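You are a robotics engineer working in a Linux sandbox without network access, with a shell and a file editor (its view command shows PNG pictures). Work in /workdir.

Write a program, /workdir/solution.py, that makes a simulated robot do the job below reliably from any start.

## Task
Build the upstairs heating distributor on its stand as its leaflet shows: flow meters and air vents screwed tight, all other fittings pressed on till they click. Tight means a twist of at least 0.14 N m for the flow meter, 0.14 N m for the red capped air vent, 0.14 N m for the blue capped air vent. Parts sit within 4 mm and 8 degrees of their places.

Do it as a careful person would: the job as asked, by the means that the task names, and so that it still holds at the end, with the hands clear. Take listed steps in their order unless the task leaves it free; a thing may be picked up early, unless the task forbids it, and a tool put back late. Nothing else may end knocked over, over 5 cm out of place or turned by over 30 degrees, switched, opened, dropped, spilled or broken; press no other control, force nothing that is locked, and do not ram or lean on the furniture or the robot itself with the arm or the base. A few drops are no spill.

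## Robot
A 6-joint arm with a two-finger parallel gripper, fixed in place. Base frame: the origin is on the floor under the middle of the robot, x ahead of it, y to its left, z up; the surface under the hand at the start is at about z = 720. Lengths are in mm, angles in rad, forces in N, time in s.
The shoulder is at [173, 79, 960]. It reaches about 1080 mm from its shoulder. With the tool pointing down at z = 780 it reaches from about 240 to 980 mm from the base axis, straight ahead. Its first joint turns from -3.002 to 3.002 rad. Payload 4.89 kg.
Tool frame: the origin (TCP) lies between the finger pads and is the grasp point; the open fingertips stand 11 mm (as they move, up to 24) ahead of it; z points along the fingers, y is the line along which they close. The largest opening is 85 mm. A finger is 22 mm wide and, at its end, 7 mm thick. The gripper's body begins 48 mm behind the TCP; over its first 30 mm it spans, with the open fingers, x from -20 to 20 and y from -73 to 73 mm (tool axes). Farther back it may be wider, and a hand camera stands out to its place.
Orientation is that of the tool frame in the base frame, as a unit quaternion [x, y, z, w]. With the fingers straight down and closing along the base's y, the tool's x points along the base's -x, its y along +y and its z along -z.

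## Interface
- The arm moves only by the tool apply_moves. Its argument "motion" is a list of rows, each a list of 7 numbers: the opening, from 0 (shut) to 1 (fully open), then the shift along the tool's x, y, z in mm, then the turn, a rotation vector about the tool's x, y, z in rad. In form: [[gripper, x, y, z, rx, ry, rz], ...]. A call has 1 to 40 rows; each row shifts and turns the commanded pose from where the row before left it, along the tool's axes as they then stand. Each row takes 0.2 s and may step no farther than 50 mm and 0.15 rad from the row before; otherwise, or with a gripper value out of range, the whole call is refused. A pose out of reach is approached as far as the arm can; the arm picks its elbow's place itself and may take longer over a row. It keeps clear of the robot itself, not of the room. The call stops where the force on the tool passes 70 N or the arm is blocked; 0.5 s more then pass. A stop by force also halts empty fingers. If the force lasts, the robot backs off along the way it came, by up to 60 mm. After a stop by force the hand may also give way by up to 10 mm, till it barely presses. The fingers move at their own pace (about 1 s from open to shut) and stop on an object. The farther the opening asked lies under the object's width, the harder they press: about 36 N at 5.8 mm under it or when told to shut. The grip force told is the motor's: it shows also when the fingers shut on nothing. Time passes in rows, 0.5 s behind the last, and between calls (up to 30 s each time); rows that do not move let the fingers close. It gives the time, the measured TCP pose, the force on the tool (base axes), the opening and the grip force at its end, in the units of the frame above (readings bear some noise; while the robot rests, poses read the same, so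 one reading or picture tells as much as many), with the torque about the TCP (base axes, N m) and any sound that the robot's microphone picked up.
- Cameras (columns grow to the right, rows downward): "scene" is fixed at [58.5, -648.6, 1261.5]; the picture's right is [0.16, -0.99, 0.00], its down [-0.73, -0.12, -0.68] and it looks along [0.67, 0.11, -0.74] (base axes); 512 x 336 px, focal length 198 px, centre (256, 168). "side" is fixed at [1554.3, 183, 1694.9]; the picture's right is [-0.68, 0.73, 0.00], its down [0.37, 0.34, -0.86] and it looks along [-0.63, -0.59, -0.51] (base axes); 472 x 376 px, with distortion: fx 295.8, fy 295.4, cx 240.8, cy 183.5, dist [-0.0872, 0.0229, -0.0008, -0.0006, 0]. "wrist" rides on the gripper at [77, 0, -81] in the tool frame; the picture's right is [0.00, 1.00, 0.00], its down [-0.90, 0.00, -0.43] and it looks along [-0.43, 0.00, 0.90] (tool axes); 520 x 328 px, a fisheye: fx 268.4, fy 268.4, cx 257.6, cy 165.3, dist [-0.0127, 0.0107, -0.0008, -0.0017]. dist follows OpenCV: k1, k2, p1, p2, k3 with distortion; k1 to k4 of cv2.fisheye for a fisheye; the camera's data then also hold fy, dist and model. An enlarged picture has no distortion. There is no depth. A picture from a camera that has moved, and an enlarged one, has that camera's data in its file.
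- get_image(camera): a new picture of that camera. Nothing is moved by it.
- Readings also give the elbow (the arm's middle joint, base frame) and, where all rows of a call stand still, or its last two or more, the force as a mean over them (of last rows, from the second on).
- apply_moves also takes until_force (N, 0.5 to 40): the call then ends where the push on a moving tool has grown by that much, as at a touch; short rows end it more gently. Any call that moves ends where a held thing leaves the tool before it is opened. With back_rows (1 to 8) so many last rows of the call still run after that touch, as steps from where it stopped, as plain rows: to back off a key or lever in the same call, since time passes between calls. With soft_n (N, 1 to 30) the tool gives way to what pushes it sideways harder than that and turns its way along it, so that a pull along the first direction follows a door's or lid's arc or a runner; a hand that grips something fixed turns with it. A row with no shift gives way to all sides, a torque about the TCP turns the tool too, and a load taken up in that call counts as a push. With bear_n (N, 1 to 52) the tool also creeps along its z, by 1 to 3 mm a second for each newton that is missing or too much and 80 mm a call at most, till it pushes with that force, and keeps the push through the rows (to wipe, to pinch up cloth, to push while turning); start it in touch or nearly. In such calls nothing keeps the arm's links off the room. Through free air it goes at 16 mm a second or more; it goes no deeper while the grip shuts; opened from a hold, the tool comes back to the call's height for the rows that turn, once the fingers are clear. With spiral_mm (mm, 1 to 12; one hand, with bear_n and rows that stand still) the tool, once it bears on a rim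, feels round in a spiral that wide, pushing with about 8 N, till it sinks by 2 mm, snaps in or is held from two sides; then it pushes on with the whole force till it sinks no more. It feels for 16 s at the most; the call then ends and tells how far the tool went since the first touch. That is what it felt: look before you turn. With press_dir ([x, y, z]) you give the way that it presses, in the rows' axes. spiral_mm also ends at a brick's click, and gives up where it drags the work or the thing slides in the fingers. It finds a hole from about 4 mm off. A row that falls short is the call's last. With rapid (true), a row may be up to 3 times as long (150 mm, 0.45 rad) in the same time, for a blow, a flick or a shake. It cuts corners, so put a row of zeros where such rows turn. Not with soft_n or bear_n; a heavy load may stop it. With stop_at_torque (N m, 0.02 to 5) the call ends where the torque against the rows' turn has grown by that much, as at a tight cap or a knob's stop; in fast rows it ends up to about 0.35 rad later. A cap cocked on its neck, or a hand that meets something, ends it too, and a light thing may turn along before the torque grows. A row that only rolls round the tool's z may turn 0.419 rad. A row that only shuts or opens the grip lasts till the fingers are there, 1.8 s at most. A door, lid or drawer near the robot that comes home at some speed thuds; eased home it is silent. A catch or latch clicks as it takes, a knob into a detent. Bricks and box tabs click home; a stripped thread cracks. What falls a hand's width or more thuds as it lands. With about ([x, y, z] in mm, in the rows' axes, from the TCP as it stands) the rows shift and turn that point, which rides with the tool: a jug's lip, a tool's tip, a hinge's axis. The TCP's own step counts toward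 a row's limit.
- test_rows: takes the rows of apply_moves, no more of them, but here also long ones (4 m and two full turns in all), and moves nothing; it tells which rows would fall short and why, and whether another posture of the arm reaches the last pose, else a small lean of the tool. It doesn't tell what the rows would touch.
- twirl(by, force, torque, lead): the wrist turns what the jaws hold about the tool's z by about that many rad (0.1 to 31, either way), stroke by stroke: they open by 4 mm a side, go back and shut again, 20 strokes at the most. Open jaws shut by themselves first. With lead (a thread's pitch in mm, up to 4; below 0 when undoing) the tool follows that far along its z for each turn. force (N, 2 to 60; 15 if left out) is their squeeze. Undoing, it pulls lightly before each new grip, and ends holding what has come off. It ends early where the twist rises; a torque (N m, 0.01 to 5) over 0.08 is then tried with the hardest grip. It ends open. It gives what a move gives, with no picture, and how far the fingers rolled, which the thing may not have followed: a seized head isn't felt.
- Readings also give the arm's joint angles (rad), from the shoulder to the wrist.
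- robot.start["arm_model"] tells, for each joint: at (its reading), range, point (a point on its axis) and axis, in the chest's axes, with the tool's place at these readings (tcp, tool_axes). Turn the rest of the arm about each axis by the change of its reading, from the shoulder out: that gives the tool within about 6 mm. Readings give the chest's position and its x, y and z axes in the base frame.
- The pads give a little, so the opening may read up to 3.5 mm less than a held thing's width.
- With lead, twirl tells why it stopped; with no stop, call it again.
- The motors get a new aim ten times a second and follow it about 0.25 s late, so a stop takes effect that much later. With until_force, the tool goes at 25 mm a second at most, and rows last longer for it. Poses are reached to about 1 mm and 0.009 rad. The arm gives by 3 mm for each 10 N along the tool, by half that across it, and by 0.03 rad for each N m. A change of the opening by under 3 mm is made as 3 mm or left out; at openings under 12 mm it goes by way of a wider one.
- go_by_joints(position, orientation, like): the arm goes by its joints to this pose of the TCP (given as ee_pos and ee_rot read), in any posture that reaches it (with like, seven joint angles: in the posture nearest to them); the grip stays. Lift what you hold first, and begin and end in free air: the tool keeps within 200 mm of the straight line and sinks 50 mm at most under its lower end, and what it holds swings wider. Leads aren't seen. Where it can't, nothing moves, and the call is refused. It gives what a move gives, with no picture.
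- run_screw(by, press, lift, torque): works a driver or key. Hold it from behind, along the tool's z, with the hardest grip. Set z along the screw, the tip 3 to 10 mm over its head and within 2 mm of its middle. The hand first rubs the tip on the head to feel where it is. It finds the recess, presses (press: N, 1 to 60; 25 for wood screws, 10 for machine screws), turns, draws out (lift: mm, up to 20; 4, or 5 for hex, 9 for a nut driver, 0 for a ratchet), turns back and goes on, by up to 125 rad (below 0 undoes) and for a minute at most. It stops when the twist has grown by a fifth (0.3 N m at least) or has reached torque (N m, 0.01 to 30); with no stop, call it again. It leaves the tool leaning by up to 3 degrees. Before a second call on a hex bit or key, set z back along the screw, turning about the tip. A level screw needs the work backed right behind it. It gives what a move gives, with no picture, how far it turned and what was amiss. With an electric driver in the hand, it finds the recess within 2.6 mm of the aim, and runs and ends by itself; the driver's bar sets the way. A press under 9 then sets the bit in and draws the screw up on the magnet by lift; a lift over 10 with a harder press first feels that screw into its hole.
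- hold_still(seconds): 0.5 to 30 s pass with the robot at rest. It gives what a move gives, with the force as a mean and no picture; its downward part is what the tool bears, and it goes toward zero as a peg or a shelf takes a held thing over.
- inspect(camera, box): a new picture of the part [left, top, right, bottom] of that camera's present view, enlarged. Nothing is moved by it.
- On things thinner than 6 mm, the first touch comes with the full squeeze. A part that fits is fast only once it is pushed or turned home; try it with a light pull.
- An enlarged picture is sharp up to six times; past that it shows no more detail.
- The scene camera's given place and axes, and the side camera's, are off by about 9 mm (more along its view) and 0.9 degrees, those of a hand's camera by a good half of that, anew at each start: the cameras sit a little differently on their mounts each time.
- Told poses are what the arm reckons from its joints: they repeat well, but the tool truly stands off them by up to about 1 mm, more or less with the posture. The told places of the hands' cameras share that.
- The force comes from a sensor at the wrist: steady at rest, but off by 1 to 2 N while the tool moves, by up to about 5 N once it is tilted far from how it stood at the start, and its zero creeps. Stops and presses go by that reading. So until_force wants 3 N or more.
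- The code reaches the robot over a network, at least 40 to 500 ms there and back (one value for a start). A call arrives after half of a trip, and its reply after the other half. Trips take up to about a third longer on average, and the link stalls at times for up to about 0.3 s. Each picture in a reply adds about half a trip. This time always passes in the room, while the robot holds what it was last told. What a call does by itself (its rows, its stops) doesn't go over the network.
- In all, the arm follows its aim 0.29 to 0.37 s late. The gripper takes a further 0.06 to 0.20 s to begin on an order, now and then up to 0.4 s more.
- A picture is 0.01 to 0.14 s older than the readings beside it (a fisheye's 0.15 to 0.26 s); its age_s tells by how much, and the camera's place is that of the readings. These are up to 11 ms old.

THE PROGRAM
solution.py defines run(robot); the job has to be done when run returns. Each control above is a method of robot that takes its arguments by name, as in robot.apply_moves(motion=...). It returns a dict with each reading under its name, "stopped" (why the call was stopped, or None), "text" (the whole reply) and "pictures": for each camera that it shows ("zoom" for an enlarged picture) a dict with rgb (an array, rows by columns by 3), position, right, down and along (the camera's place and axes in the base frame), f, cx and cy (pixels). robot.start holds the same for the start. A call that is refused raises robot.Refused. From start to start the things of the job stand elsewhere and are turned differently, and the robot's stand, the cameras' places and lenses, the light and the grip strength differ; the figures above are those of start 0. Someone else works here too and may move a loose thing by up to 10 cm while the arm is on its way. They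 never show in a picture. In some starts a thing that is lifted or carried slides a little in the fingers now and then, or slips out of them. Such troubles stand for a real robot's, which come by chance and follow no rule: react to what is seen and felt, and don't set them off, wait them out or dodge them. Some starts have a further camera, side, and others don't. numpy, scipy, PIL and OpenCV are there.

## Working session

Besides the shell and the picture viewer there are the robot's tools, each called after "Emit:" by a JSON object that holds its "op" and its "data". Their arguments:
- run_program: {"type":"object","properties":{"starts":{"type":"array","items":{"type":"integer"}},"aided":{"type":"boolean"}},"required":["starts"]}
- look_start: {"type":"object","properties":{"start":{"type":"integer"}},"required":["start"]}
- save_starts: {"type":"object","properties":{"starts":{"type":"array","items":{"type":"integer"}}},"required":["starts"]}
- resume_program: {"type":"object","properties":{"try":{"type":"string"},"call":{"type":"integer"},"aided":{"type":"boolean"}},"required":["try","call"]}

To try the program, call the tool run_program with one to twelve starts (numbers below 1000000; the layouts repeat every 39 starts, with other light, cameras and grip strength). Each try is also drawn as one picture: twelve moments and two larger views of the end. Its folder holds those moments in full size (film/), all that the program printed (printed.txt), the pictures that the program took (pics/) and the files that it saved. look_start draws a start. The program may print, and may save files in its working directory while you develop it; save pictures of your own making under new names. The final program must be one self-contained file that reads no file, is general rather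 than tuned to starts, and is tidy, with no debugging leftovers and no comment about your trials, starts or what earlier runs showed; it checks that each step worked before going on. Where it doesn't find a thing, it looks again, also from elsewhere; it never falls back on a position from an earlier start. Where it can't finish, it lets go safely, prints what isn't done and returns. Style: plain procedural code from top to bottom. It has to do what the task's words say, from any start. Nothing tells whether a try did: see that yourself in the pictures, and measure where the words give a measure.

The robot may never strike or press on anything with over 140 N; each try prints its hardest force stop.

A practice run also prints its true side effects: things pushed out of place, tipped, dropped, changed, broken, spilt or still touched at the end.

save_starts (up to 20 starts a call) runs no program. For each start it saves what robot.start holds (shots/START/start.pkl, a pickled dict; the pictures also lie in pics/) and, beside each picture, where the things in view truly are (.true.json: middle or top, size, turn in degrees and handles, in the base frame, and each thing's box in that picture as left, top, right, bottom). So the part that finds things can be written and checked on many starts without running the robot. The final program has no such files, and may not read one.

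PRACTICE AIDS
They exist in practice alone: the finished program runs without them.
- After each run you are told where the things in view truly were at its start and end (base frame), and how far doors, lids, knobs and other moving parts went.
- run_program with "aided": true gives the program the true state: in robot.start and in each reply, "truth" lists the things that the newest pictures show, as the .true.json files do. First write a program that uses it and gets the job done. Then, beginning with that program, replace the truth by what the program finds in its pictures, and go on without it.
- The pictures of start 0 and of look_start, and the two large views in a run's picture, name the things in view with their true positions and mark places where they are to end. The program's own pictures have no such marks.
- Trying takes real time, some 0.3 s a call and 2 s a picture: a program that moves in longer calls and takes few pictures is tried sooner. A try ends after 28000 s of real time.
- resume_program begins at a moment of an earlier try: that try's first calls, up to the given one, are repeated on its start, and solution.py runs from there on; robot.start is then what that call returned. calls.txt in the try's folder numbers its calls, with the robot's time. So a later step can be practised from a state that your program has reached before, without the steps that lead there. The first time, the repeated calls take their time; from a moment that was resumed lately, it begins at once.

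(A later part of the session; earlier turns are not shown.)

```bash
cd /workdir; wc -l src/*.py; cat src/a_model.py src/b_space.py
```

```text
  243 src/a_model.py
  192 src/b_space.py
  493 src/c_vision.py
  156 src/d_motion.py
  274 src/e_plan.py
  153 src/f_find.py
  342 src/g_work.py
 1853 total
"""Builds the upstairs heating distributor on its stand, in the order of its leaflet.

The wrist camera surveys the table, finds the stand, the bars and the fittings and maps what stands in the way.
A fitting that lies on its side is first stood up on a free spot. It is then taken from above and pressed on
till it clicks, or screwed on till it is tight. What lies out of reach is raked in with the return bar, what is
hemmed in is pushed clear, and what is dropped or moved is looked for again.

Lengths are in mm; poses are 4 x 4 matrices in the base frame.
"""
import time
from itertools import combinations, product
from types import SimpleNamespace

import cv2
import numpy as np
from scipy.optimize import least_squares
from scipy.spatial.transform import Rotation

S = SimpleNamespace()       # the robot, its last readings and all that is known about the table
TOP = 720.                  # height of the table
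UP = np.array([0., 0., 1.])
DEG = np.pi / 180
inv = np.linalg.inv
norm = np.linalg.norm


# ---------------------------------------------------------------------------------------------- poses and shapes

def frame(x=0., y=0., z=0., yaw=0., pitch=0., roll=0.):
    """A pose, or an array of poses if the arguments are arrays."""
    x, y, z, yaw, pitch, roll = np.broadcast_arrays(x, y, z, yaw, pitch, roll)
    turns = Rotation.from_euler('ZYX', np.stack([yaw, pitch, roll], -1).reshape(-1, 3))
    pose = np.zeros(x.shape + (4, 4))
    pose[..., :3, :3] = turns.as_matrix().reshape(x.shape + (3, 3))
    pose[..., :, 3] = np.stack([x, y, z, np.ones(x.shape)], -1)
    return pose


def placed(pose, points):
    """Points given in a pose's own axes, brought into the axes that the pose is given in."""
    return np.asarray(points, float) @ np.swapaxes(pose[..., :3, :3], -1, -2) + pose[..., None, :3, 3]


def unit(vector):
    return vector / norm(vector, axis=-1, keepdims=True)


def ramp(value, low, high):
    return np.clip((value - low) / (high - low), 0, 1)


def turn_between(a, b):
    return Rotation.from_matrix(a[:3, :3].T @ b[:3, :3]).as_rotvec()


# A shape is a list of convex solids, each one given as its corners and its paint.
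GREEN, RED, BLUE, BRASS, WHITE, GREY, BLACK, ANY = range(8)


def block(xs, ys, zs, paint):
    return np.array(list(product(xs, ys, zs)), float), paint


def drum(radius, zs, paint, x=0.):
    rim = np.arange(24) * 15 * DEG
    return np.array([(x + radius * np.cos(a), radius * np.sin(a), z) for z in zs for a in rim]), paint


def rod(xs, radius, sides, turn):
    """A brass prism along a bar's axis."""
    rim = np.arange(sides) * 2 * np.pi / sides + turn
    return np.array([(x, radius * np.cos(a), 16 + radius * np.sin(a)) for x in xs for a in rim]), BRASS


def stand_shape():
    shape = [block((-180, 180), (-80, 80), (0, 12), BRASS),
             block((-35, 35), (4.75, 19.25), (12, 12.3), RED), block((-35, 35), (-78.25, -63.75), (12, 12.3), BLUE),
             block((-177, -133), (-66, -52), (12, 12.3), WHITE)]
    for side in (-1, 1):
        shape += [block((103 * side, 129 * side), (-75, 75), (12, 15), ANY),
                  block((105 * side, 125 * side), (-67.5, -22.5), (15, 57), ANY),
                  block((105 * side, 125 * side), (22.5, 67.5), (15, 89), ANY)]
    return shape


def bar_shape(paint, stud):
    """A bar. Its first eight solids are the rings and studs of its ports."""
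    shape = [drum(13, (32, 34), paint, x) for x in PORTS] + [drum(stud, (34, 46), BRASS, x) for x in PORTS]
    shape += [block((-125, 125), (-16, 16), (0, 32), ANY)]
    shape += [rod(xs, 17.3, 8, np.pi / 8) for xs in ((-242, -139), (139, 174))]
    shape += [rod(xs, 20.5, 6, 0) for xs in ((-139, -126), (126, 139))]
    return shape + [drum(6, (32, 46), BRASS, x) for x in (VENT_X, DIAL_X, HANDLE_X)]


def bar_as_seen(kind, pose):
    """A bar's shape. If it has rolled over, its outlets and the stripe on its upper side show too."""
    if abs(pose[2, 1]) < ROLLED:
        return SHAPES[kind]
    side, paint = np.sign(pose[2, 1]), SHAPES[kind][0][1]
    return (SHAPES[kind] + [drum(9, (-12, 0), BRASS, x) for x in PORTS]
            + [block((-92.5, 92.5), (16 * side, 16.3 * side), (10.5, 21.5), paint)])


def vent_shape(paint):
    return [drum(13, (0, 13.5), BRASS), drum(15, (13.5, 31), BRASS), drum(15, (31, 39), paint),
            drum(14.5, (39, 43), BRASS), drum(7.5, (43, 50), paint)]


def dial_shape(paint):
    return [drum(12, (0, 14), ANY), drum(18.75, (14, 27.5), paint), drum(17, (27.5, 28), WHITE)]


def handle_shape(paint):
    wing = ((11, 3), (27, 8.4), (27, 22.2), (22, 24), (11, 16))
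    wings = [(np.array([(x, y * side, z) for x in (-4.5, 4.5) for y, z in wing]), paint) for side in (-1, 1)]
    return [block((-9.5, 9.5), (-11, 11), (0, 16), paint)] + wings


# The stand's x runs from the valve ends to the vents, its y from the return bar to the flow bar. A bar's origin
# is under the middle of its tube. A fitting's origin is the middle of its foot, and its z is up once it is on;
# a dial's x runs along its needle.
PORTS, VENT_X, DIAL_X, HANDLE_X = (-75, -25, 25, 75), 157, -156, -210
ROLLED = .4                 # a bar whose y rises more steeply than this has rolled over
STAND = stand_shape()
SHAPES = {
    'flow bar': bar_shape(RED, 6.2),
    'return bar': bar_shape(BLUE, 7.5),
    'clip': [block((-10, 10), (-27.5, 27.5), (17, 23), BLACK), block((-10, 10), (-27.5, -23), (0, 17), BLACK),
             block((-10, 10), (23, 27.5), (0, 17), BLACK)],
    'red vent': vent_shape(RED),
    'blue vent': vent_shape(BLUE),
    'meter': [drum(12.5, (0, 13.5), BRASS), drum(13, (13.5, 30), RED), drum(7, (30, 58), ANY)],
    'actuator': [drum(19.5, (0, 13.5), GREY), drum(20, (13.5, 47), WHITE), drum(18, (47, 49), WHITE),
                 drum(6.5, (49, 51.5), BLUE), drum(19.5, (0, .2), WHITE), drum(8, (0, .1), ANY)],
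    'red handle': handle_shape(RED),
    'blue handle': handle_shape(BLUE),
    'red dial': dial_shape(RED),
    'blue dial': dial_shape(BLUE),
}
CORNERS = {kind: np.vstack([corners for corners, _ in shape]) for kind, shape in SHAPES.items()}
MIDDLE = {kind: (corners.min(0) + corners.max(0)) / 2 for kind, corners in CORNERS.items()}

# The leaflet's steps. Each seat is: what goes there, on which bar (or on the stand), and its pose there.
STEPS = [
    [('flow bar', None, frame(0, 45, 62)), ('return bar', None, frame(0, -45, 29.5))],
    [('clip', bar, frame(x, 0, 16.5)) for bar in ('return bar', 'flow bar') for x in (-114.3, 114.3)],
    [('blue vent', 'return bar', frame(VENT_X, 0, 34)), ('red vent', 'flow bar', frame(VENT_X, 0, 34))]
    + [('meter', 'flow bar', frame(x, 0, 34)) for x in PORTS],
    [('actuator', 'return bar', frame(x, 0, 34)) for x in PORTS],
    [('blue handle', 'return bar', frame(HANDLE_X, 0, 34, np.pi / 2)),
     ('red handle', 'flow bar', frame(HANDLE_X, 0, 34, np.pi / 2)),
     ('blue dial', 'return bar', frame(DIAL_X, 0, 34, 131 * DEG)),
     ('red dial', 'flow bar', frame(DIAL_X, 0, 34, 131 * DEG))],
]
SEATS = [seat for step in STEPS for seat in step]


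def family(kind):
    return kind.split()[-1]


def resting(kind, x, y, yaw, pitch, level=TOP):
    """The pose of a part that rests on a level with its middle over x, y, pitched about its own y."""
    pose = frame(yaw=yaw, pitch=pitch)
    pose[..., :3, 3] -= placed(pose, [MIDDLE[kind]])[..., 0, :]
    pose[..., 0, 3] += x
    pose[..., 1, 3] += y
    pose[..., 2, 3] += level - placed(pose, CORNERS[kind])[..., 2].min(-1)
    return pose


def levelled(pose):
    """The level pose at the same place whose x has the same heading."""
    return frame(*pose[:3, 3], np.arctan2(pose[1, 0], pose[0, 0]))


def middle(part):
    return placed(part.pose, [MIDDLE[part.kind]])[0]


def distance_out(points):
    """How far each point is from the arm's first axis."""
    return norm((points - SHOULDER)[..., :2], axis=-1)


def level_under(points):
    """The height of the table, or of the stand's board, under each point."""
    return TOP + 12 * (abs(placed(inv(S.stand), points)[..., :2]) < (180, 80)).all(-1)


def loose_parts():
    return [part for part in S.parts if not part.fitted and part.pose is not None]


def seat_pose(seat):
    """Where a seat is, by the measured pose of its bar once that lies on the stand."""
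    _, carrier, pose = seat
    for bar, (_, _, on_stand) in zip(S.parts, STEPS[0]):
        if bar.kind == carrier:
            return (bar.pose if bar.fitted else S.stand @ on_stand) @ pose
    return S.stand @ pose


def is_filled(seat):
    return any(part.fitted and norm((part.pose - seat_pose(seat))[:3, 3]) < 10 for part in S.parts)


def solids_of(shape, pose):
    return [(placed(pose, corners), paint) for corners, paint in shape]


def top_of(solid):
    return solid[0][:, 2].max()


def known_solids(*but):
    """The stand and the parts whose places are known, but for some, in the base frame."""
    solids = solids_of(STAND, S.stand)
    for part in S.parts:
        if part.pose is not None and not any(part is other for other in (S.held, *but)):
            solids += solids_of(SHAPES[part.kind], part.pose)
    return solids


def planned_solids(seats):
    return [solid for seat in seats for solid in solids_of(SHAPES[seat[0]], seat_pose(seat))]


def finger_reach(width):
    """How far the fingertips stand ahead of the TCP at an opening."""
    return np.sqrt(57.5 ** 2 - (width / 2 - 5.5) ** 2) - 33


def hand_shape(width):
    """What the wrist camera sees of the hand, in the tool's axes."""
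    tip, pad = finger_reach(width), width / 2
    shape = [block((-21, 21), (-38, 38), (-62, -48), ANY), drum(39, (-100, -60), ANY)]
    for side in (-1, 1):
        shape += [block((-11.5, 11.5), (side * pad, side * (pad + 9)), (tip - 38, tip), ANY),
                  block((-14, 14), (side * pad, side * (pad + 33)), (tip - 60, tip - 36), ANY),
                  (np.array([(x, side * y, z) for x in (-21, 21) for y, z in
                             ((pad, tip - 38), (pad + 15, tip - 40), (35, -64), (8, -64))]), ANY)]
    return shape


# ------------------------------------------------------------------------------------------- arm and free space

SHOULDER = np.array([60., 0., 960.])
UPPER_ARM, FOREARM, WRIST_ASIDE, WRIST_AHEAD, HAND = 425, 392, 134, 100, 242
DOWN = frame(pitch=np.pi)
LENS = frame(77, 0, -81.5, np.pi / 2, 0, -25.476 * DEG)     # the wrist camera in the tool's axes
CELL = 2.5
HEADINGS = (-1.83, 1.3)                                     # beyond these the arm meets the robot's own mast
LEVELS = np.r_[0:300:4, 300:420:10]
LEVEL_AT = np.searchsorted(LEVELS, np.arange(420), 'right') - 1


def posture_of(tool):
    """The arm's heading, the reach and rise of the forearm's end, and the wrist's pitch, tilt and roll."""
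    x, y, z = np.moveaxis(tool[..., :3, 3] - HAND * tool[..., :3, 2] - SHOULDER, -1, 0)
    reach = np.sqrt(np.maximum(x ** 2 + y ** 2 - WRIST_ASIDE ** 2, 1))
    heading = np.arctan2(y, x) - np.arctan2(WRIST_ASIDE, reach)
    turn = inv(frame(yaw=heading)) @ tool
    pitch, tilt = np.arctan2(-turn[..., 0, 2], -turn[..., 2, 2]), np.arcsin(turn[..., 1, 2].clip(-1, 1))
    roll = np.arctan2(turn[..., 1, 0], turn[..., 1, 1])
    reach, rise = reach - WRIST_AHEAD * np.cos(pitch), z + WRIST_AHEAD * np.sin(pitch)
    return np.stack([heading, reach, rise, pitch, tilt, roll], -1)


def tool_at(posture):
    heading, reach, rise, pitch, tilt, roll = np.moveaxis(posture, -1, 0)
    return (frame(*SHOULDER, heading) @ frame(reach, WRIST_ASIDE, rise, 0, pitch) @ frame(WRIST_AHEAD, roll=tilt)
            @ DOWN @ frame(z=HAND, yaw=roll))


def span_of(posture):
    return np.hypot(posture[..., 1], posture[..., 2])


def within_reach(posture):
    """Whether the arm can take a posture without meeting its own column, which is wider low down."""
    clear = posture[..., 1] > np.interp(posture[..., 2], (-120, 0, 150, 250), (400, 250, 250, 150))
    return (clear & (span_of(posture) < 813) & (abs(posture[..., 3:5]) < 68 * DEG).all(-1)
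            & (posture[..., 0] == posture[..., 0].clip(*HEADINGS)) & (abs(posture[..., 5]) < 2.95))


def arm_balls(posture):
    """Balls that cover the links from the upper arm to the wrist: their middles and radii."""
    heading, reach, rise = np.moveaxis(posture[..., :3], -1, 0)
    span = span_of(posture).clip(100, UPPER_ARM + FOREARM)
    slope = np.arctan2(rise, reach) + np.arccos((span ** 2 + UPPER_ARM ** 2 - FOREARM ** 2) / (2 * span * UPPER_ARM))
    elbow = UPPER_ARM * np.stack([np.cos(slope), 0 * slope, np.sin(slope)], -1)[..., None, :]
    wrist = np.stack([reach, 0 * reach, rise], -1)[..., None, :]
    aside, share = np.array([0, 1., 0]), np.linspace(0, 1, 13)[:, None]
    middles = [elbow * (.4 + .6 * share) + 138 * aside, elbow * share[11:] + 138 * aside, elbow + 70 * aside,
               elbow + 1.07 * (wrist - elbow) * share + 7 * aside, wrist + 170 * share[3::3] * aside]
    radii = np.repeat([58, 90, 70, 66, 50], [13, 2, 1, 13, 4])
    return placed(frame(*SHOULDER, heading), np.concatenate(middles, -2)), radii


def hand_balls(width):
    """Balls that cover the hand at an opening, in the tool's axes. The first eight are the fingertips' corners."""
    tip, pad = finger_reach(width), width / 2
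    finger = [(10.5, pad + y, tip - .5, 0) for y in (.5, 6.5)]
    finger += [(x, pad + 4, tip - z, 4) for x in (2.5, 7) for z in (4, 12, 20, 28)]
    finger += [(5, pad + 7, tip - 37, 9), (6, pad + 24, tip - 49, 10.5), (12, pad + 4, tip - 48, 9), (11, 12, -58, 10),
               (11, 30, -58, 10), (4, 49 + width / 12, -58, 16), (4, 46 + width / 12, -78, 16)]
    body = [(27 * np.cos(a), 27 * np.sin(a), -72, 13) for a in np.arange(8) * np.pi / 4]
    body += [(0, 0, -z, 42) for z in (102, 135, 170)] + [(0, 0, -205, 48), (0, 0, -HAND, 52), (0, 0, -280, 48)]
    body += [(85, 0, -88, 26), (55, 0, -97, 20), (-42, 0, -67, 15), (-42, 0, -93, 15)]
    return np.array([(x * i, y * j, z, r) for x, y, z, r in finger for i in (-1, 1) for j in (-1, 1)] + body)


def load_points(kind):
    """Points round a part, in its own axes."""
    low, high = CORNERS[kind].min(0), CORNERS[kind].max(0)
    return np.array(list(product(*[np.linspace(a, b, int((b - a) / 18) + 2) for a, b in zip(low, high)])))


def lay_grid():
    """Lays the maps' grid over the table, round the stand."""
    S.map_pose = S.stand @ frame(-650, -450)
    x, y = np.meshgrid(np.arange(0, 1400, CELL), np.arange(0, 950, CELL))
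    S.grid = placed(S.map_pose, np.dstack([x, y, 0 * x]))
    S.clutter, S.leaflets, S.heights = np.zeros(x.shape, np.float32), np.zeros(x.shape, np.float32), None


def on_map(points):
    return (points[..., :2] - S.map_pose[:2, 3]) @ S.map_pose[:2, :2] / CELL


def cells_of(points):
    """Row and column of the maps under each point."""
    cells = np.rint(on_map(points)).astype(int)
    return cells[..., 1].clip(0, S.grid.shape[0] - 1), cells[..., 0].clip(0, S.grid.shape[1] - 1)


def fill(image, points, value):
    hull = cv2.convexHull(np.round(np.clip(points, -9000, 9000) * 16).astype(np.int32))
    cv2.fillConvexPoly(image, hull, value, cv2.LINE_8, 4)


def height_map(solids):
    heights = np.zeros_like(S.clutter)
    for corners, _ in sorted(solids, key=top_of):
        fill(heights, on_map(corners), corners[:, 2].max() - TOP)
    return heights


def gap_to(mask):
    """Each cell's distance from a mask."""
    return CELL * cv2.distanceTransform((~mask).astype(np.uint8), cv2.DIST_L2, 5).clip(0, 400)


def map_room(*but, planned=()):
    """Works out, level by level, how far each point over the table is from all that stands on it, but some parts."""
    heights = np.max([S.clutter, S.leaflets, height_map([*known_solids(*but), *planned])], 0)
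    if np.array_equal(heights, S.heights):
        return
    S.heights, S.room = heights, np.zeros((len(LEVELS),) + heights.shape, np.uint8)
    aside, top = np.full(heights.shape, 999, np.float32), np.zeros_like(heights)
    for index, level in enumerate(LEVELS):
        beside = gap_to(heights > level)
        below = np.sqrt(aside ** 2 + (level - top).clip(0) ** 2)
        aside, top = np.where(beside <= below, beside, aside), np.where(beside <= below, level + np.float32(2), top)
        S.room[index] = np.minimum(2 * np.minimum(beside, below), 255)


def room_at(points):
    height = points[..., 2] - TOP
    room = S.room[(LEVEL_AT[height.clip(0, 419).astype(int)],) + cells_of(points)] / 2
    return np.maximum(room, height - S.heights.max())


def off_table(tools, width):
    """Whether the hand stays off the table at each pose; the fingertips may come closest."""
    hand = hand_balls(width)
    heights = placed(tools, hand[:, :3])[..., 2] - TOP - hand[:, 3]
    return (heights.min(-1) > 2.5) & (heights[..., 40:].min(-1) > 6)


def clearance(tools, width, load=None):
    """How far the arm, the hand and a load stay from all else at each pose; -99 where the arm can't be."""
    posture, hand = posture_of(tools), hand_balls(width)
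    links, radii = arm_balls(posture)
    middles = placed(tools, hand[:, :3])
    own_column = distance_out(middles) - hand[:, 3] - 230
    gaps = [room_at(links) - radii, links[..., 2] - TOP - radii - 10, own_column,
            room_at(middles) - hand[:, 3], (middles[..., 2] - TOP - hand[:, 3])[..., 40:]]
    if load is not None:
        gaps.append(room_at(placed(tools, load)))
    return np.where(within_reach(posture) & off_table(tools, width), np.concatenate(gaps, -1).min(-1), -99)


def shunned(tools):
    """For each pose, how many setbacks there were at about that place with the tool turned about like that."""
    return sum((norm((tools - pose)[:, :2, 3], axis=1) < 30) & (norm((tools - pose)[:, :3, :3], axis=(1, 2)) < .45)
               for pose in S.setbacks)


def in_steps(postures, shift, turn):
    """Tool poses along a chain of postures, in steps no longer than the given shift and turn."""
    poses = []
    for a, b in zip(postures, postures[1:]):
        probe = tool_at(np.linspace(a, b, 13))
        shifts = norm(np.diff(probe[:, :3, 3], axis=0), axis=1)
        turns = Rotation.from_matrix((inv(probe[:-1]) @ probe[1:])[:, :3, :3]).magnitude()
        count = int(12 * max(shifts.max() / shift, turns.max() / turn)) + 1
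        poses.append(tool_at(np.linspace(a, b, count + 1)[1:]))
    return np.concatenate(poses)


def route(start, goal, width, load):
    """The lowest chain of postures from one pose to another that keeps well clear of everything, or None."""
    ends = posture_of(np.array([start, goal]))
    best, chosen = -np.inf, None
    for lift in (None, 0, 30, 60, 100, 150, 210, 280, 360):
        chain = ends
        if lift is not None:
            raised = ends.copy()
            raised[:, 2] = min(ends[:, 2].max() + lift, 520)
            raised[:, 1] = np.minimum(raised[:, 1], np.sqrt(808 ** 2 - raised[:, 2] ** 2))
            chain = np.array([ends[0], *raised, ends[1]])
        poses = np.concatenate([[start], in_steps(chain, 12, .07)])
        gaps = clearance(poses, width, load)
        lowest = placed(poses, hand_balls(width)[:8, :3] if load is None else load)[..., 2].min(-1) - TOP
        gaps = np.minimum(gaps, lowest - 12)
        away = [norm(poses[:, :3, 3] - poses[end, :3, 3], axis=1) for end in (0, -1)]
        wanted = np.minimum(18, np.minimum(gaps[0] + away[0] / 5, gaps[-1] + away[1] / 5) - 3)
        least = np.clip(min(gaps[0], gaps[-1]) - 2, -3, 3)
        if (gaps - wanted).min() > best and (gaps > np.minimum(wanted, least)).all():
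            best, chosen = (gaps - wanted).min(), chain
        if best >= 0:
            break
    return chosen
```

```bash
cd /workdir; cat src/d_motion.py src/e_plan.py
```

```text
# -------------------------------------------------------------------------------------------------------- motion

def note(reply, aim=None):
    """Keeps a reply's readings, and the pose that the next rows start from. Raises if the load is gone."""
    S.reply, S.width = reply, reply['width']
    S.heard += ' '.join(line for line in reply['text'].splitlines() if line.startswith('heard'))
    S.tool = frame(*reply['ee_pos'])
    S.tool[:3, :3] = Rotation.from_quat(reply['ee_rot']).as_matrix()
    S.aim = S.tool.copy()
    if aim is not None and not reply['stopped']:
        S.aim[:3, :3] = S.tool[:3, :3] @ Rotation.from_rotvec(turn_between(S.tool, aim).clip(-.007, .007)).as_matrix()
        S.aim[:3, 3] += (aim - S.tool)[:3, 3].clip(-.7, .7)
    if S.held and (S.width < S.opening + 2.5 or 'left the tool' in (reply['stopped'] or '')):
        part, S.held = S.held, None
        part.pose, part.last_seen = None, S.tool[:3, 3]
        raise RuntimeError(f'the {part.kind} left the fingers')


def follow(poses, **options):
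    """Moves the tool through the poses and tells whether something stopped it."""
    for first in range(0, len(poses), 40):
        batch = poses[first:first + 40]
        steps = inv(np.concatenate([[S.aim], batch[:-1]])) @ batch
        turns = Rotation.from_matrix(steps[:, :3, :3]).as_rotvec()
        rows = np.c_[np.full(len(batch), S.opening / 85), steps[:, :3, 3], turns]
        note(S.robot.apply_moves(motion=rows.tolist(), **options), None if 'bear_n' in options else batch[-1])
        if S.reply['stopped'] or hindered():
            return True
    return False


def hindered():
    """Whether the arm's links met something in the last call, or its reach ended."""
    return any(sign in S.reply['text'] for sign in ('leant on', 'blocked', 'out of reach'))


def move_freely(poses):
    """Follows a way through free air. If something is in it, the arm goes back along it a little and raises."""
    way = np.concatenate([[S.aim], poses])
    if follow(poses) or norm((S.tool - poses[-1])[:3, 3]) > 6:
        reached = norm((way - S.tool)[:, :3] * (100, 100, 100, 1), axis=(1, 2)).argmin()
        follow(in_steps(posture_of(np.concatenate([[S.aim], way[:max(reached, 1)][::-1][:4]])), 47, .14))
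        raise RuntimeError('something was in the way of the arm')


def grip(opening):
    S.opening = min(opening, 85)
    follow(S.aim[None])


def sweep(goal):
    """Goes directly to a pose, where nothing can be in the way."""
    move_freely(in_steps(posture_of(np.array([S.aim, goal])), 47, .14))


def travel(goal):
    """Goes to a pose on a way that is clear of all that is mapped."""
    S.heading_for = goal
    map_room()
    load = placed(S.hold, load_points(S.held.kind)) if S.held else None
    chain = route(S.aim, goal, max(S.width, S.opening), load)
    if chain is None:
        raise RuntimeError('there is no clear way for the arm')
    move_freely(in_steps(chain, 47, .14))


def way_up(tools):
    """The steepest direction along the faces of the pads."""
    closing = tools[..., :3, 1]
    return unit(UP - closing * closing[..., 2:])


def backed_off(tools, distance):
    poses = tools + np.zeros(np.shape(distance) + (1, 1))
    poses[..., :3, 3] += np.asarray(distance)[..., None] * way_up(tools)
    return poses


def back_off(distance):
    """Rises along the faces of the pads, gently at first, as far as the arm reaches."""
    poses = backed_off(S.aim, np.r_[3, 9, np.arange(20, distance - 5, 20), distance])
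    reached = np.logical_and.accumulate(span_of(posture_of(poses)) < 815)
    if reached[0] and follow(poses[reached]) and S.reply['stopped']:
        raise RuntimeError('the hand could not rise')


def height_over(goal):
    return (S.tool - goal)[:3, 3] @ way_up(goal)


def lower(goal, force, careful, beyond=0.):
    """Lowers the tool to a pose and beyond, the last part slowly, till the force grows. Tells how far above it ends."""
    above = (S.aim - goal)[:3, 3] @ way_up(goal)
    heights = np.r_[np.arange(above - 5, careful, -8), np.arange(min(careful, above - 1.5), -beyond, -1.5), -beyond]
    stopped = follow(backed_off(goal, heights), until_force=force)
    if hindered():
        raise RuntimeError('the arm could not go down')
    S.aim = backed_off(goal, height_over(goal) if stopped else -beyond)
    return height_over(goal)


def aiming(eye, target, heading):
    """The tool pose that puts the camera at an eye, looking at a target, with the picture's top toward a heading."""
    along, heading = np.broadcast_arrays(unit(target - eye), frame(yaw=heading)[..., :3, 0])
    right = unit(np.cross(along, heading))
    pose = frame(np.zeros(along.shape[:-1]))
    pose[..., :3, :] = np.stack([right, np.cross(along, right), along, eye + 0 * along], -1)
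    return pose @ inv(LENS)


def picture(half):
    """An enlarged picture of the middle of the wrist camera's view, once the arm has settled."""
    time.sleep(.5)
    box = [258 - half, max(165 - half, 0), 258 + half, min(165 + half, 328)]
    return new_view(S.robot.inspect(camera='wrist', box=box)['pictures']['zoom'])


def view_from(eye, target, heading, half):
    """A view from high over the table; the eye moves toward the robot or away from it as far as the arm needs."""
    inward = unit((SHOULDER - eye) * (1, 1, 0))
    eyes = eye + np.array(sorted(range(-200, 700, 10), key=abs))[:, None, None] * inward
    postures = posture_of(aiming(eyes, target, heading + np.array([0, .2, -.2])).reshape(-1, 4, 4))
    postures[:, 0] = postures[:, 0].clip(*HEADINGS)
    sweep(tool_at(postures[np.argmax(within_reach(postures) & (span_of(postures) < 797))]))
    return picture(half)


def viewpoint(point, distance, like, slant):
    """The best tool pose to see a point from a distance, at about a slant and turned about like another, or None."""
    slants, sides, headings = np.meshgrid(np.array([0, 13, 25, 38, 50]) * DEG, *[np.arange(16) * np.pi / 8] * 2)
    ways = frame(yaw=sides.ravel(), pitch=slants.ravel())[:, :3, 2]
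    tools = aiming(point + distance * ways, point, headings.ravel())
    sight = point + np.linspace(45, distance, 30)[:, None, None] * ways
    cost = (abs(slants.ravel() / DEG - slant) / 15 + Rotation.from_matrix((inv(like) @ tools)[:, :3, :3]).magnitude()
            + .3 * abs(posture_of(tools)[:, 5] - posture_of(like)[5]) + 4 * (1 - ramp(room_at(sight).min(0), 0, 25)))
    gaps = clearance(tools, 85)
    cost += 4 * (1 - ramp(gaps, 8, 30)) + 99 * (gaps < 8) + ramp(span_of(posture_of(tools)), 770, 813)
    cost += 2 * shunned(tools)
    return tools[cost.argmin()] if cost.min() < 99 else None


def look_at(point, distance, half, like=None, slant=25):
    """A close view of a point, from farther off if the hand has no room."""
    S.opening = 85
    map_room()
    for farther in (0, 60, 120, 200):
        tool = viewpoint(point, distance + farther, S.aim if like is None else like, slant)
        if tool is not None:
            travel(tool)
            view = picture(half)
            bare = bare_table(view, S.grid) & S.table & (S.clutter < 70)
            S.clutter[bare], S.bare[bare] = 0, True
            return view
    raise RuntimeError('the camera gets no close view')


# ------------------------------------------------------------------------------------------------------ planning

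# Where the pads can take each family: the pinch's pose (it closes along its y), its width, the spins about the
# part's axis that it allows, how far the fingertips may go past it, and what it costs. Parts go on by a free one.
ALL_ROUND, BOTH_WAYS = np.arange(24) * 15 * DEG, np.array([0, np.pi])
PINCHES = {
    'bar': [(frame(-35, 0, 16), 32, BOTH_WAYS, (4, 12), 0), (frame(-50, 0, 16, roll=np.pi / 2), 32, BOTH_WAYS, (4,), 3)]
           + [(frame(-50, 0, 16, roll=roll * DEG), 44, BOTH_WAYS, (10, 14), 3) for roll in (45, -45, 55, -55)],
    'clip': [(frame(z=14), 55, BOTH_WAYS, (2, 6, 10), 0), (frame(z=18, yaw=np.pi / 2), 20, BOTH_WAYS, (3, 7), 3)],
    'vent': [(frame(z=25), 30, ALL_ROUND, (2, 6, 12), 0), (frame(z=25, roll=np.pi / 2), 50, BOTH_WAYS, (2, 7), 3)],
    'meter': [(frame(z=21), 26, ALL_ROUND, (1,), 0), (frame(z=21), 26, ALL_ROUND, (6,), -1),
              (frame(z=29, roll=np.pi / 2), 58, BOTH_WAYS, (2, 7), 3)],
    'actuator': [(frame(z=29), 40, ALL_ROUND, (2, 7, 12), 0),
                 (frame(z=25.75, roll=np.pi / 2), 51.5, BOTH_WAYS, (4, 10), 3)],
    'handle': [(frame(z=15), 54, BOTH_WAYS, (-2, 2, 7), 0), (frame(z=9, yaw=np.pi / 2), 19, BOTH_WAYS, (1, 5), 0),
               (frame(z=8, roll=np.pi / 2), 16, BOTH_WAYS, (2, 6), 3)],
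    'dial': [(frame(z=21), 37.5, ALL_ROUND, (2, 8), 0), (frame(z=14, roll=np.pi / 2), 28, BOTH_WAYS, (2, 8), 3)],
}
SCREWED = ('vent', 'meter')
STANDOFF = 60
STROKE = np.arange(-15, 166, 15)        # how far a stroke has pushed a fitting; it starts a little short of it


def access_cost(tools, width, spare):
    """What it costs to come down to each pose with the fingers open by some spare, and to leave again."""
    gaps = clearance(tools, width)
    for height in (0, 15, 35, STANDOFF):
        alive = gaps > -1
        if alive.any():
            gaps[alive] = np.minimum(gaps[alive], clearance(backed_off(tools[alive], height), width + spare))
    lean = np.arccos(-tools[:, 2, 2].clip(-1, 1)) / (45 * DEG)
    stretch = ramp(span_of(posture_of(tools)), 760, 813)
    cost = 6 * (1 - ramp(gaps, 0, 12)) ** 2 + 25 * (gaps < 1.5) + lean ** 2 + 2 * stretch ** 2 + 3 * shunned(tools)
    return np.where(gaps > -1, cost, np.inf)


def pinches_for(kind, pose):
    """The ways to take a part from above at a pose, whatever lies round it.

    Each has the tool's pose in the part's axes as it comes down, and as it holds. The two differ where a bar on
    its rests is met a little aslant, to spare the arm's reach, and then squares itself between the pads.
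    """
    grasps, bar = [], family(kind) == 'bar'
    for pinch, width, spins, depths, extra in PINCHES[family(kind)]:
        leans = np.array([0, 5, -5, 10, -10] if bar and width == 32 and pose[2, 3] < TOP + 22 else [0]) * DEG
        swings = BOTH_WAYS if bar and extra else np.arange(-24, 24) * 7.5 * DEG     # straight between a bar's ports
        spin, swing, depth, lean = (a.ravel() for a in np.meshgrid(spins, swings, depths, leans))
        pads = pinch @ frame(yaw=spin) if bar else frame(yaw=spin) @ pinch
        hand = frame(pitch=swing) @ DOWN @ frame(z=depth - finger_reach(width))
        poses, holds = pads @ frame(roll=lean) @ hand, pads @ hand
        tools = pose @ poses
        tilt = abs(tools[:, 2, 1])
        costs = extra + .25 * (max(depths) - depth) + 25 * tilt ** 2 + 10 * abs(lean)
        usable = (tools[:, 2, 2] < -np.cos(65 * DEG)) & (tilt < (.72 if bar else .55))
        grasps += [SimpleNamespace(pose=poses[i], held=holds[i], width=width, free=not extra, swing=abs(swing[i]),
                                   cost=costs[i]) for i in np.flatnonzero(usable)]
    return grasps


def grasps_of(part):
    """The ways to take a part where it is, the cheapest first; none if it lies under something."""
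    points = placed(part.pose, (load_points(part.kind) + MIDDLE[part.kind] / 4) / 1.25)
    if S.heights[cells_of(points)].max() > points[:, 2].max() - TOP + 15:
        return []
    grasps = pinches_for(part.kind, part.pose)
    for width in {grasp.width for grasp in grasps}:
        alike = [grasp for grasp in grasps if grasp.width == width]
        tools = part.pose @ np.array([grasp.pose for grasp in alike])
        for grasp, wide, narrow in zip(alike, access_cost(tools, width, 16), access_cost(tools, width, 9) + 1.5):
            grasp.cost, grasp.spare = grasp.cost + min(wide, narrow), 16 if wide < narrow else 9
    return sorted((grasp for grasp in grasps if grasp.cost < np.inf), key=lambda grasp: grasp.cost)


def free_spots(part):
    """Places of bare table with room round them, near a part and the stand, and what each costs."""
    site = gap_to(height_map(planned_solids(SEATS)) > 0) < 20
    points, gap = S.grid[::4, ::4], gap_to(~S.bare | site | (S.heights > 0))[::4, ::4]
    reach = distance_out(points)
    cost = (norm(points - middle(part), axis=-1) / 250 + norm(points - S.stand[:3, 3], axis=-1) / 400
            + 8 * (1 - ramp(gap, 20, 80)) ** 2 + ((reach - 780).clip(0) / 60) ** 2 + ((480 - reach).clip(0) / 60) ** 2)
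    cost[gap < 32] = np.inf
    spots = []
    while len(spots) < 16 and cost.min() < np.inf:
        spot = points.reshape(-1, 3)[cost.argmin()]
        spots.append((*spot[:2], cost.min()))
        cost[norm(points - spot, axis=-1) < 55] = np.inf
    return np.reshape(spots, (-1, 3))


def onward_cost(kind, goals):
    """What it costs at each of several poses, alike but for place and turn, to take a part for its next move."""
    upright = resting(kind, 0, 0, 0, 0)
    most = 1 if goals[0, 2, 2] > .9 else 61
    grasps = [grasp for grasp in pinches_for(kind, goals[0]) if grasp.free and grasp.swing < most * DEG
              and off_table(np.array([goals[0], upright]) @ grasp.pose, grasp.width + 12).all()]
    grasps = sorted(grasps, key=lambda grasp: grasp.cost)[:16]
    costs = [access_cost(goals @ grasp.pose, grasp.width, 12) + (grasp.swing / (45 * DEG)) ** 2 for grasp in grasps]
    return np.min(costs + [np.full(len(goals), 40.)], 0)


def cheapest(part, grasps, goals, goal_costs, final):
    """The cheapest move of a part to one of the goals by one of the grasps, or None."""
    best = None
    for grasp in grasps:
        bound = best.cost if best else np.inf
        tools = goals @ grasp.held
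        hopeful = np.flatnonzero((grasp.cost + goal_costs < bound) & (tools[:, 2, 2] < -np.cos(65 * DEG)))
        if len(hopeful):
            rolls = abs(posture_of(tools[hopeful])[:, 5] - posture_of(part.pose @ grasp.pose)[5])
            costs = grasp.cost + goal_costs[hopeful] + access_cost(tools[hopeful], grasp.width, 9) + .15 * rolls
            if costs.min() < bound:
                goal = goals[hopeful[costs.argmin()]]
                best = SimpleNamespace(part=part, grasp=grasp, goal=goal, cost=costs.min(), final=final)
    return best


def plan_righting(bar, grasps):
    """The move that brings a rolled bar nearer to upright, or None.

    It is put on the rests so that it sinks upright. Failing that, it is leant on their stops, to be taken anew.
    """
    side, taken, goals, costs = np.sign(bar.pose[2, 1]), height_map(known_solids(bar)) > 0, [], []
    for rest, half, roll in product(S.rests, BOTH_WAYS, np.array([0, 10, 20, 30, 55]) * DEG):
        leant, height = roll > 45 * DEG, 16 * (np.sin(roll) + np.cos(roll))
        goal = rest @ frame(yaw=half) @ frame(0, -20 * side * leant, height, roll=side * roll) @ frame(z=-16)
        under = cells_of(placed(goal, load_points(bar.kind)))
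        if not taken[under].any() and S.clutter[under].max() <= 25:
            across = np.array([goal @ grasp.pose for grasp in pinches_for(bar.kind, goal) if grasp.width == 44])
            goals.append(goal)
            costs.append(10 + 8 * roll + (15 + min(*access_cost(across, 44, 9), 40) if leant else 0))
    return cheapest(bar, grasps, np.reshape(goals, (-1, 4, 4)), np.array(costs), False)


def plan(part, seat=None):
    """A part's next move: onto a seat if it stands upright, else to a free spot, nearer to upright if possible."""
    map_room(part)
    kind, grasps, upright = family(part.kind), grasps_of(part), part.pose[2, 2] > .9
    if seat is not None and (upright or kind == 'bar'):
        spins = {'bar': [0], 'dial': [0], 'clip': BOTH_WAYS, 'handle': BOTH_WAYS}.get(kind, ALL_ROUND)
        most = 1 if kind in SCREWED else 46 if kind == 'bar' else 16
        fitting = [grasp for grasp in grasps if grasp.free and grasp.swing < most * DEG]
        move = cheapest(part, fitting, seat @ frame(yaw=spins), np.zeros(len(spins)), True)
        if move:
            return move
    if kind == 'bar':
        return plan_righting(part, grasps) if abs(part.pose[2, 1]) > ROLLED else None
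    spots = free_spots(part)
    if not len(spots) or not grasps:
        return None
    x, y, cost = np.repeat(spots, 12, 0).T
    yaw = np.tile(ALL_ROUND[::2], len(spots))
    options = [(resting(part.kind, x, y, yaw, 0), 10)]
    if part.pose[2, 2] < -.7:
        options = [(resting(part.kind, x, y, yaw, pitch), 20) for pitch in (np.pi / 2, -np.pi / 2)]
    if not upright:
        level = placed(part.pose, CORNERS[part.kind])[:, 2].min()
        options.append((frame(x, y, TOP, yaw) @ frame(*-middle(part)[:2], -level) @ part.pose, 28))
    moves = []
    for goals, extra in options:
        if not moves or min(move.cost for move in moves) > extra + cost.min():
            moves += filter(None, [cheapest(part, grasps, goals, extra + cost + onward_cost(part.kind, goals), False)])
    return min(moves, key=lambda move: move.cost, default=None)


def hemmed_in(part):
    """Whether a loose fitting will be hard to take once all that comes before its turn is on the stand."""
    turn = max(index for index, seat in enumerate(SEATS) if seat[0] == part.kind)
    planned = planned_solids(SEATS[:turn])
    if family(part.kind) == 'bar' or gap_to(height_map(planned) > 0)[cells_of(middle(part))] > 80:
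        return False
    map_room(part, planned=planned)
    return not any(grasp.cost < (8 if part.pose[2, 2] > .9 else 5) for grasp in grasps_of(part))


def lies_far(part):
    """Whether a loose fitting lies farther off than the hand reaches when it points straight down."""
    return family(part.kind) != 'bar' and distance_out(middle(part)) > 925


def plan_fetching(part):
    """The move that fetches a far fitting by hand, or None if the arm gets no good hold of it."""
    move = plan(part)
    return move if move and move.grasp.cost < 12 else None


def courses_of(part):
    """The ways to push a fitting: where it goes, where the pushing face looks, and how unsure that is.

    What lies on its round side rolls away from an oblique face: it goes about along its axis, or the way it rolls.
    """
    x, y, z = part.pose[:3, 2]
    if abs(z) > .7 or family(part.kind) in ('clip', 'handle'):
        return np.c_[ALL_ROUND, ALL_ROUND, 0 * ALL_ROUND]
    ways = [(veer, skew, (veer / 20) ** 2 + (skew / 9) ** 2) for veer in (0, 25, -25) for skew in range(-12, 13, 6)]
    ways += [(90, 90 + skew, (skew / 25) ** 2) for skew in range(-54, 55, 18)]
    return np.array([(np.arctan2(y, x) + half + course * DEG, np.arctan2(y, x) + half + facing * DEG, doubt)
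                     for half in BOTH_WAYS for course, facing, doubt in ways])


def best_stroke(part, starts, ways, costs, width, load=None):
    """The best of several strokes that push a fitting. Each has a start, a way and a cost for each length."""
    centre = middle(part)
    core = centre + .6 * np.r_[[np.zeros(3)], placed(part.pose, CORNERS[part.kind][::5]) - centre]
    core[:, 2] = core[:, 2].clip(level_under([centre])[0] + 8)
    best = SimpleNamespace(cost=np.inf)
    gaps = np.where(within_reach(posture_of(starts)) & (costs.min(1) < 60), 15., -99)
    for length, cost in zip(STROKE, costs.T):
        alive = np.flatnonzero(gaps > 1.5)
        if not len(alive):
            break
        tools, moved = frame(*((length - STROKE[0]) * ways[alive]).T) @ starts[alive], core + length * ways[alive, None]
        for poses in (tools, backed_off(tools, STANDOFF)):
            gaps[alive] = np.minimum(gaps[alive], clearance(poses, width, load))
        if length >= 30:
            room = np.minimum(room_at(moved).min(1), gap_to(~S.table)[cells_of(moved[:, 0])] - 10)
            gaps[alive[room < 3]] = -99
            totals = (cost[alive] + 6 * (1 - ramp(gaps[alive], 0, 12)) ** 2 + 8 * (1 - ramp(room, 5, 38)) ** 2
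                      + 3 * shunned(starts[alive]) + length / 50 + np.where(gaps[alive] > 1.5, 0, np.inf))
            if totals.min() < best.cost:
                index = alive[totals.argmin()]
                best = SimpleNamespace(cost=totals.min(), start=starts[index], way=ways[index], length=length)
    return best


def finger_stroke(part):
    """The best way to push a fitting with the shut fingertips to where it can be taken."""
    courses, centre = courses_of(part), middle(part)
    course, _, doubt = courses[abs(courses[:, 0] - courses[:, 1]) < 15 * DEG].T
    ways = frame(yaw=course)[:, :3, 0]
    behind = centre + ways * (((placed(part.pose, CORNERS[part.kind]) - centre) @ ways.T).min(0)[:, None] - 22)
    leans = [(0, 0), *product(np.arange(8) * np.pi / 4, (15 * DEG, 32 * DEG))]
    options = list(product(leans, np.arange(4) * np.pi / 2, (4, 15)))
    toward, lean, turn, height = np.array([(*lean, turn, height) for lean, turn, height in options]).T
    tips = frame(0, 0, height + 11 * np.sin(lean), toward, lean) @ frame(yaw=turn - toward)
    hands = tips @ DOWN @ frame(z=-finger_reach(0))
    starts = (frame(*behind[:, :2].T, level_under([centre])[0], course)[:, None] @ hands).reshape(-1, 4, 4)
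    map_room()
    blocked = np.min([clearance(backed_off(starts, lift), 0) for lift in (0, 20, STANDOFF)], 0) < 1.5
    map_room(part)
    ends = frame(*(ways[:, None] * STROKE[:, None]).reshape(-1, 3).T) @ part.pose
    onward = onward_cost(part.kind, ends).reshape(len(ways), 1, -1)
    costs = (onward + doubt[:, None, None] + (4 * lean ** 2 + height / 5)[:, None]).reshape(len(starts), -1)
    costs[blocked] = np.inf
    return best_stroke(part, starts, np.repeat(ways, len(hands), 0), costs, 0)


def bar_stroke(part, hold):
    """The best way to draw a fitting nearer with the side of a held bar, whose far end dips down behind it."""
    centre, corners, courses = middle(part), placed(part.pose, CORNERS[part.kind]), courses_of(part)
    courses = courses[np.cos(courses[:, 0] - np.arctan2(*(SHOULDER - centre)[1::-1])) > .25]
    options = product(courses, (1, -1), (-242, 174), np.array([6, 11, 16, 22]) * DEG, np.array([0, 10, 20, 30]) * DEG)
    course, facing, doubt, side, end, dip, lean = np.array([(*first, *rest) for first, *rest in options]).T
    ways, depths = frame(yaw=course)[:, :3, 0], frame(yaw=facing)[:, :3, 0] @ corners.T
    weights = np.exp(depths.min(1, keepdims=True) - depths)
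    contact = weights @ corners[:, :2] / weights.sum(1, keepdims=True)
    gap = 12 + (corners[:, 2].max() - TOP) * np.tan(lean)
    tip = frame(*contact.T, TOP, facing - side * np.pi / 2) @ frame(40 - 65 * dip, -side * gap, 3, 0, dip, -side * lean)
    bar = tip @ frame(y=-16 * side) @ frame(yaw=np.pi * (end < 0)) @ frame(-end)
    too_far = (distance_out(centre + ways[:, None] * STROKE[:, None]) - 945).clip(0)
    costs = (40 * dip ** 2 + 12 * lean ** 2 + doubt)[:, None] + too_far / 5
    return best_stroke(part, bar @ inv(hold), ways, costs, 32, placed(hold, load_points('return bar')))


def plan_raking(bar, part):
    """The best way to take a bar out of its cradles to draw a fitting nearer with it, or None."""
    map_room(bar)
    grasps = {(grasp.held[0, 2].round(2), grasp.held[1, 1].round()): grasp for grasp in grasps_of(bar)[::-1]
              if grasp.swing < 46 * DEG and grasp.cost < 8}
    map_room(bar, part)
    moves = [SimpleNamespace(part=bar, grasp=grasp, cost=grasp.cost + bar_stroke(part, inv(grasp.held)).cost)
             for grasp in grasps.values()]
    return min((move for move in moves if move.cost < np.inf), key=lambda move: move.cost, default=None)
```

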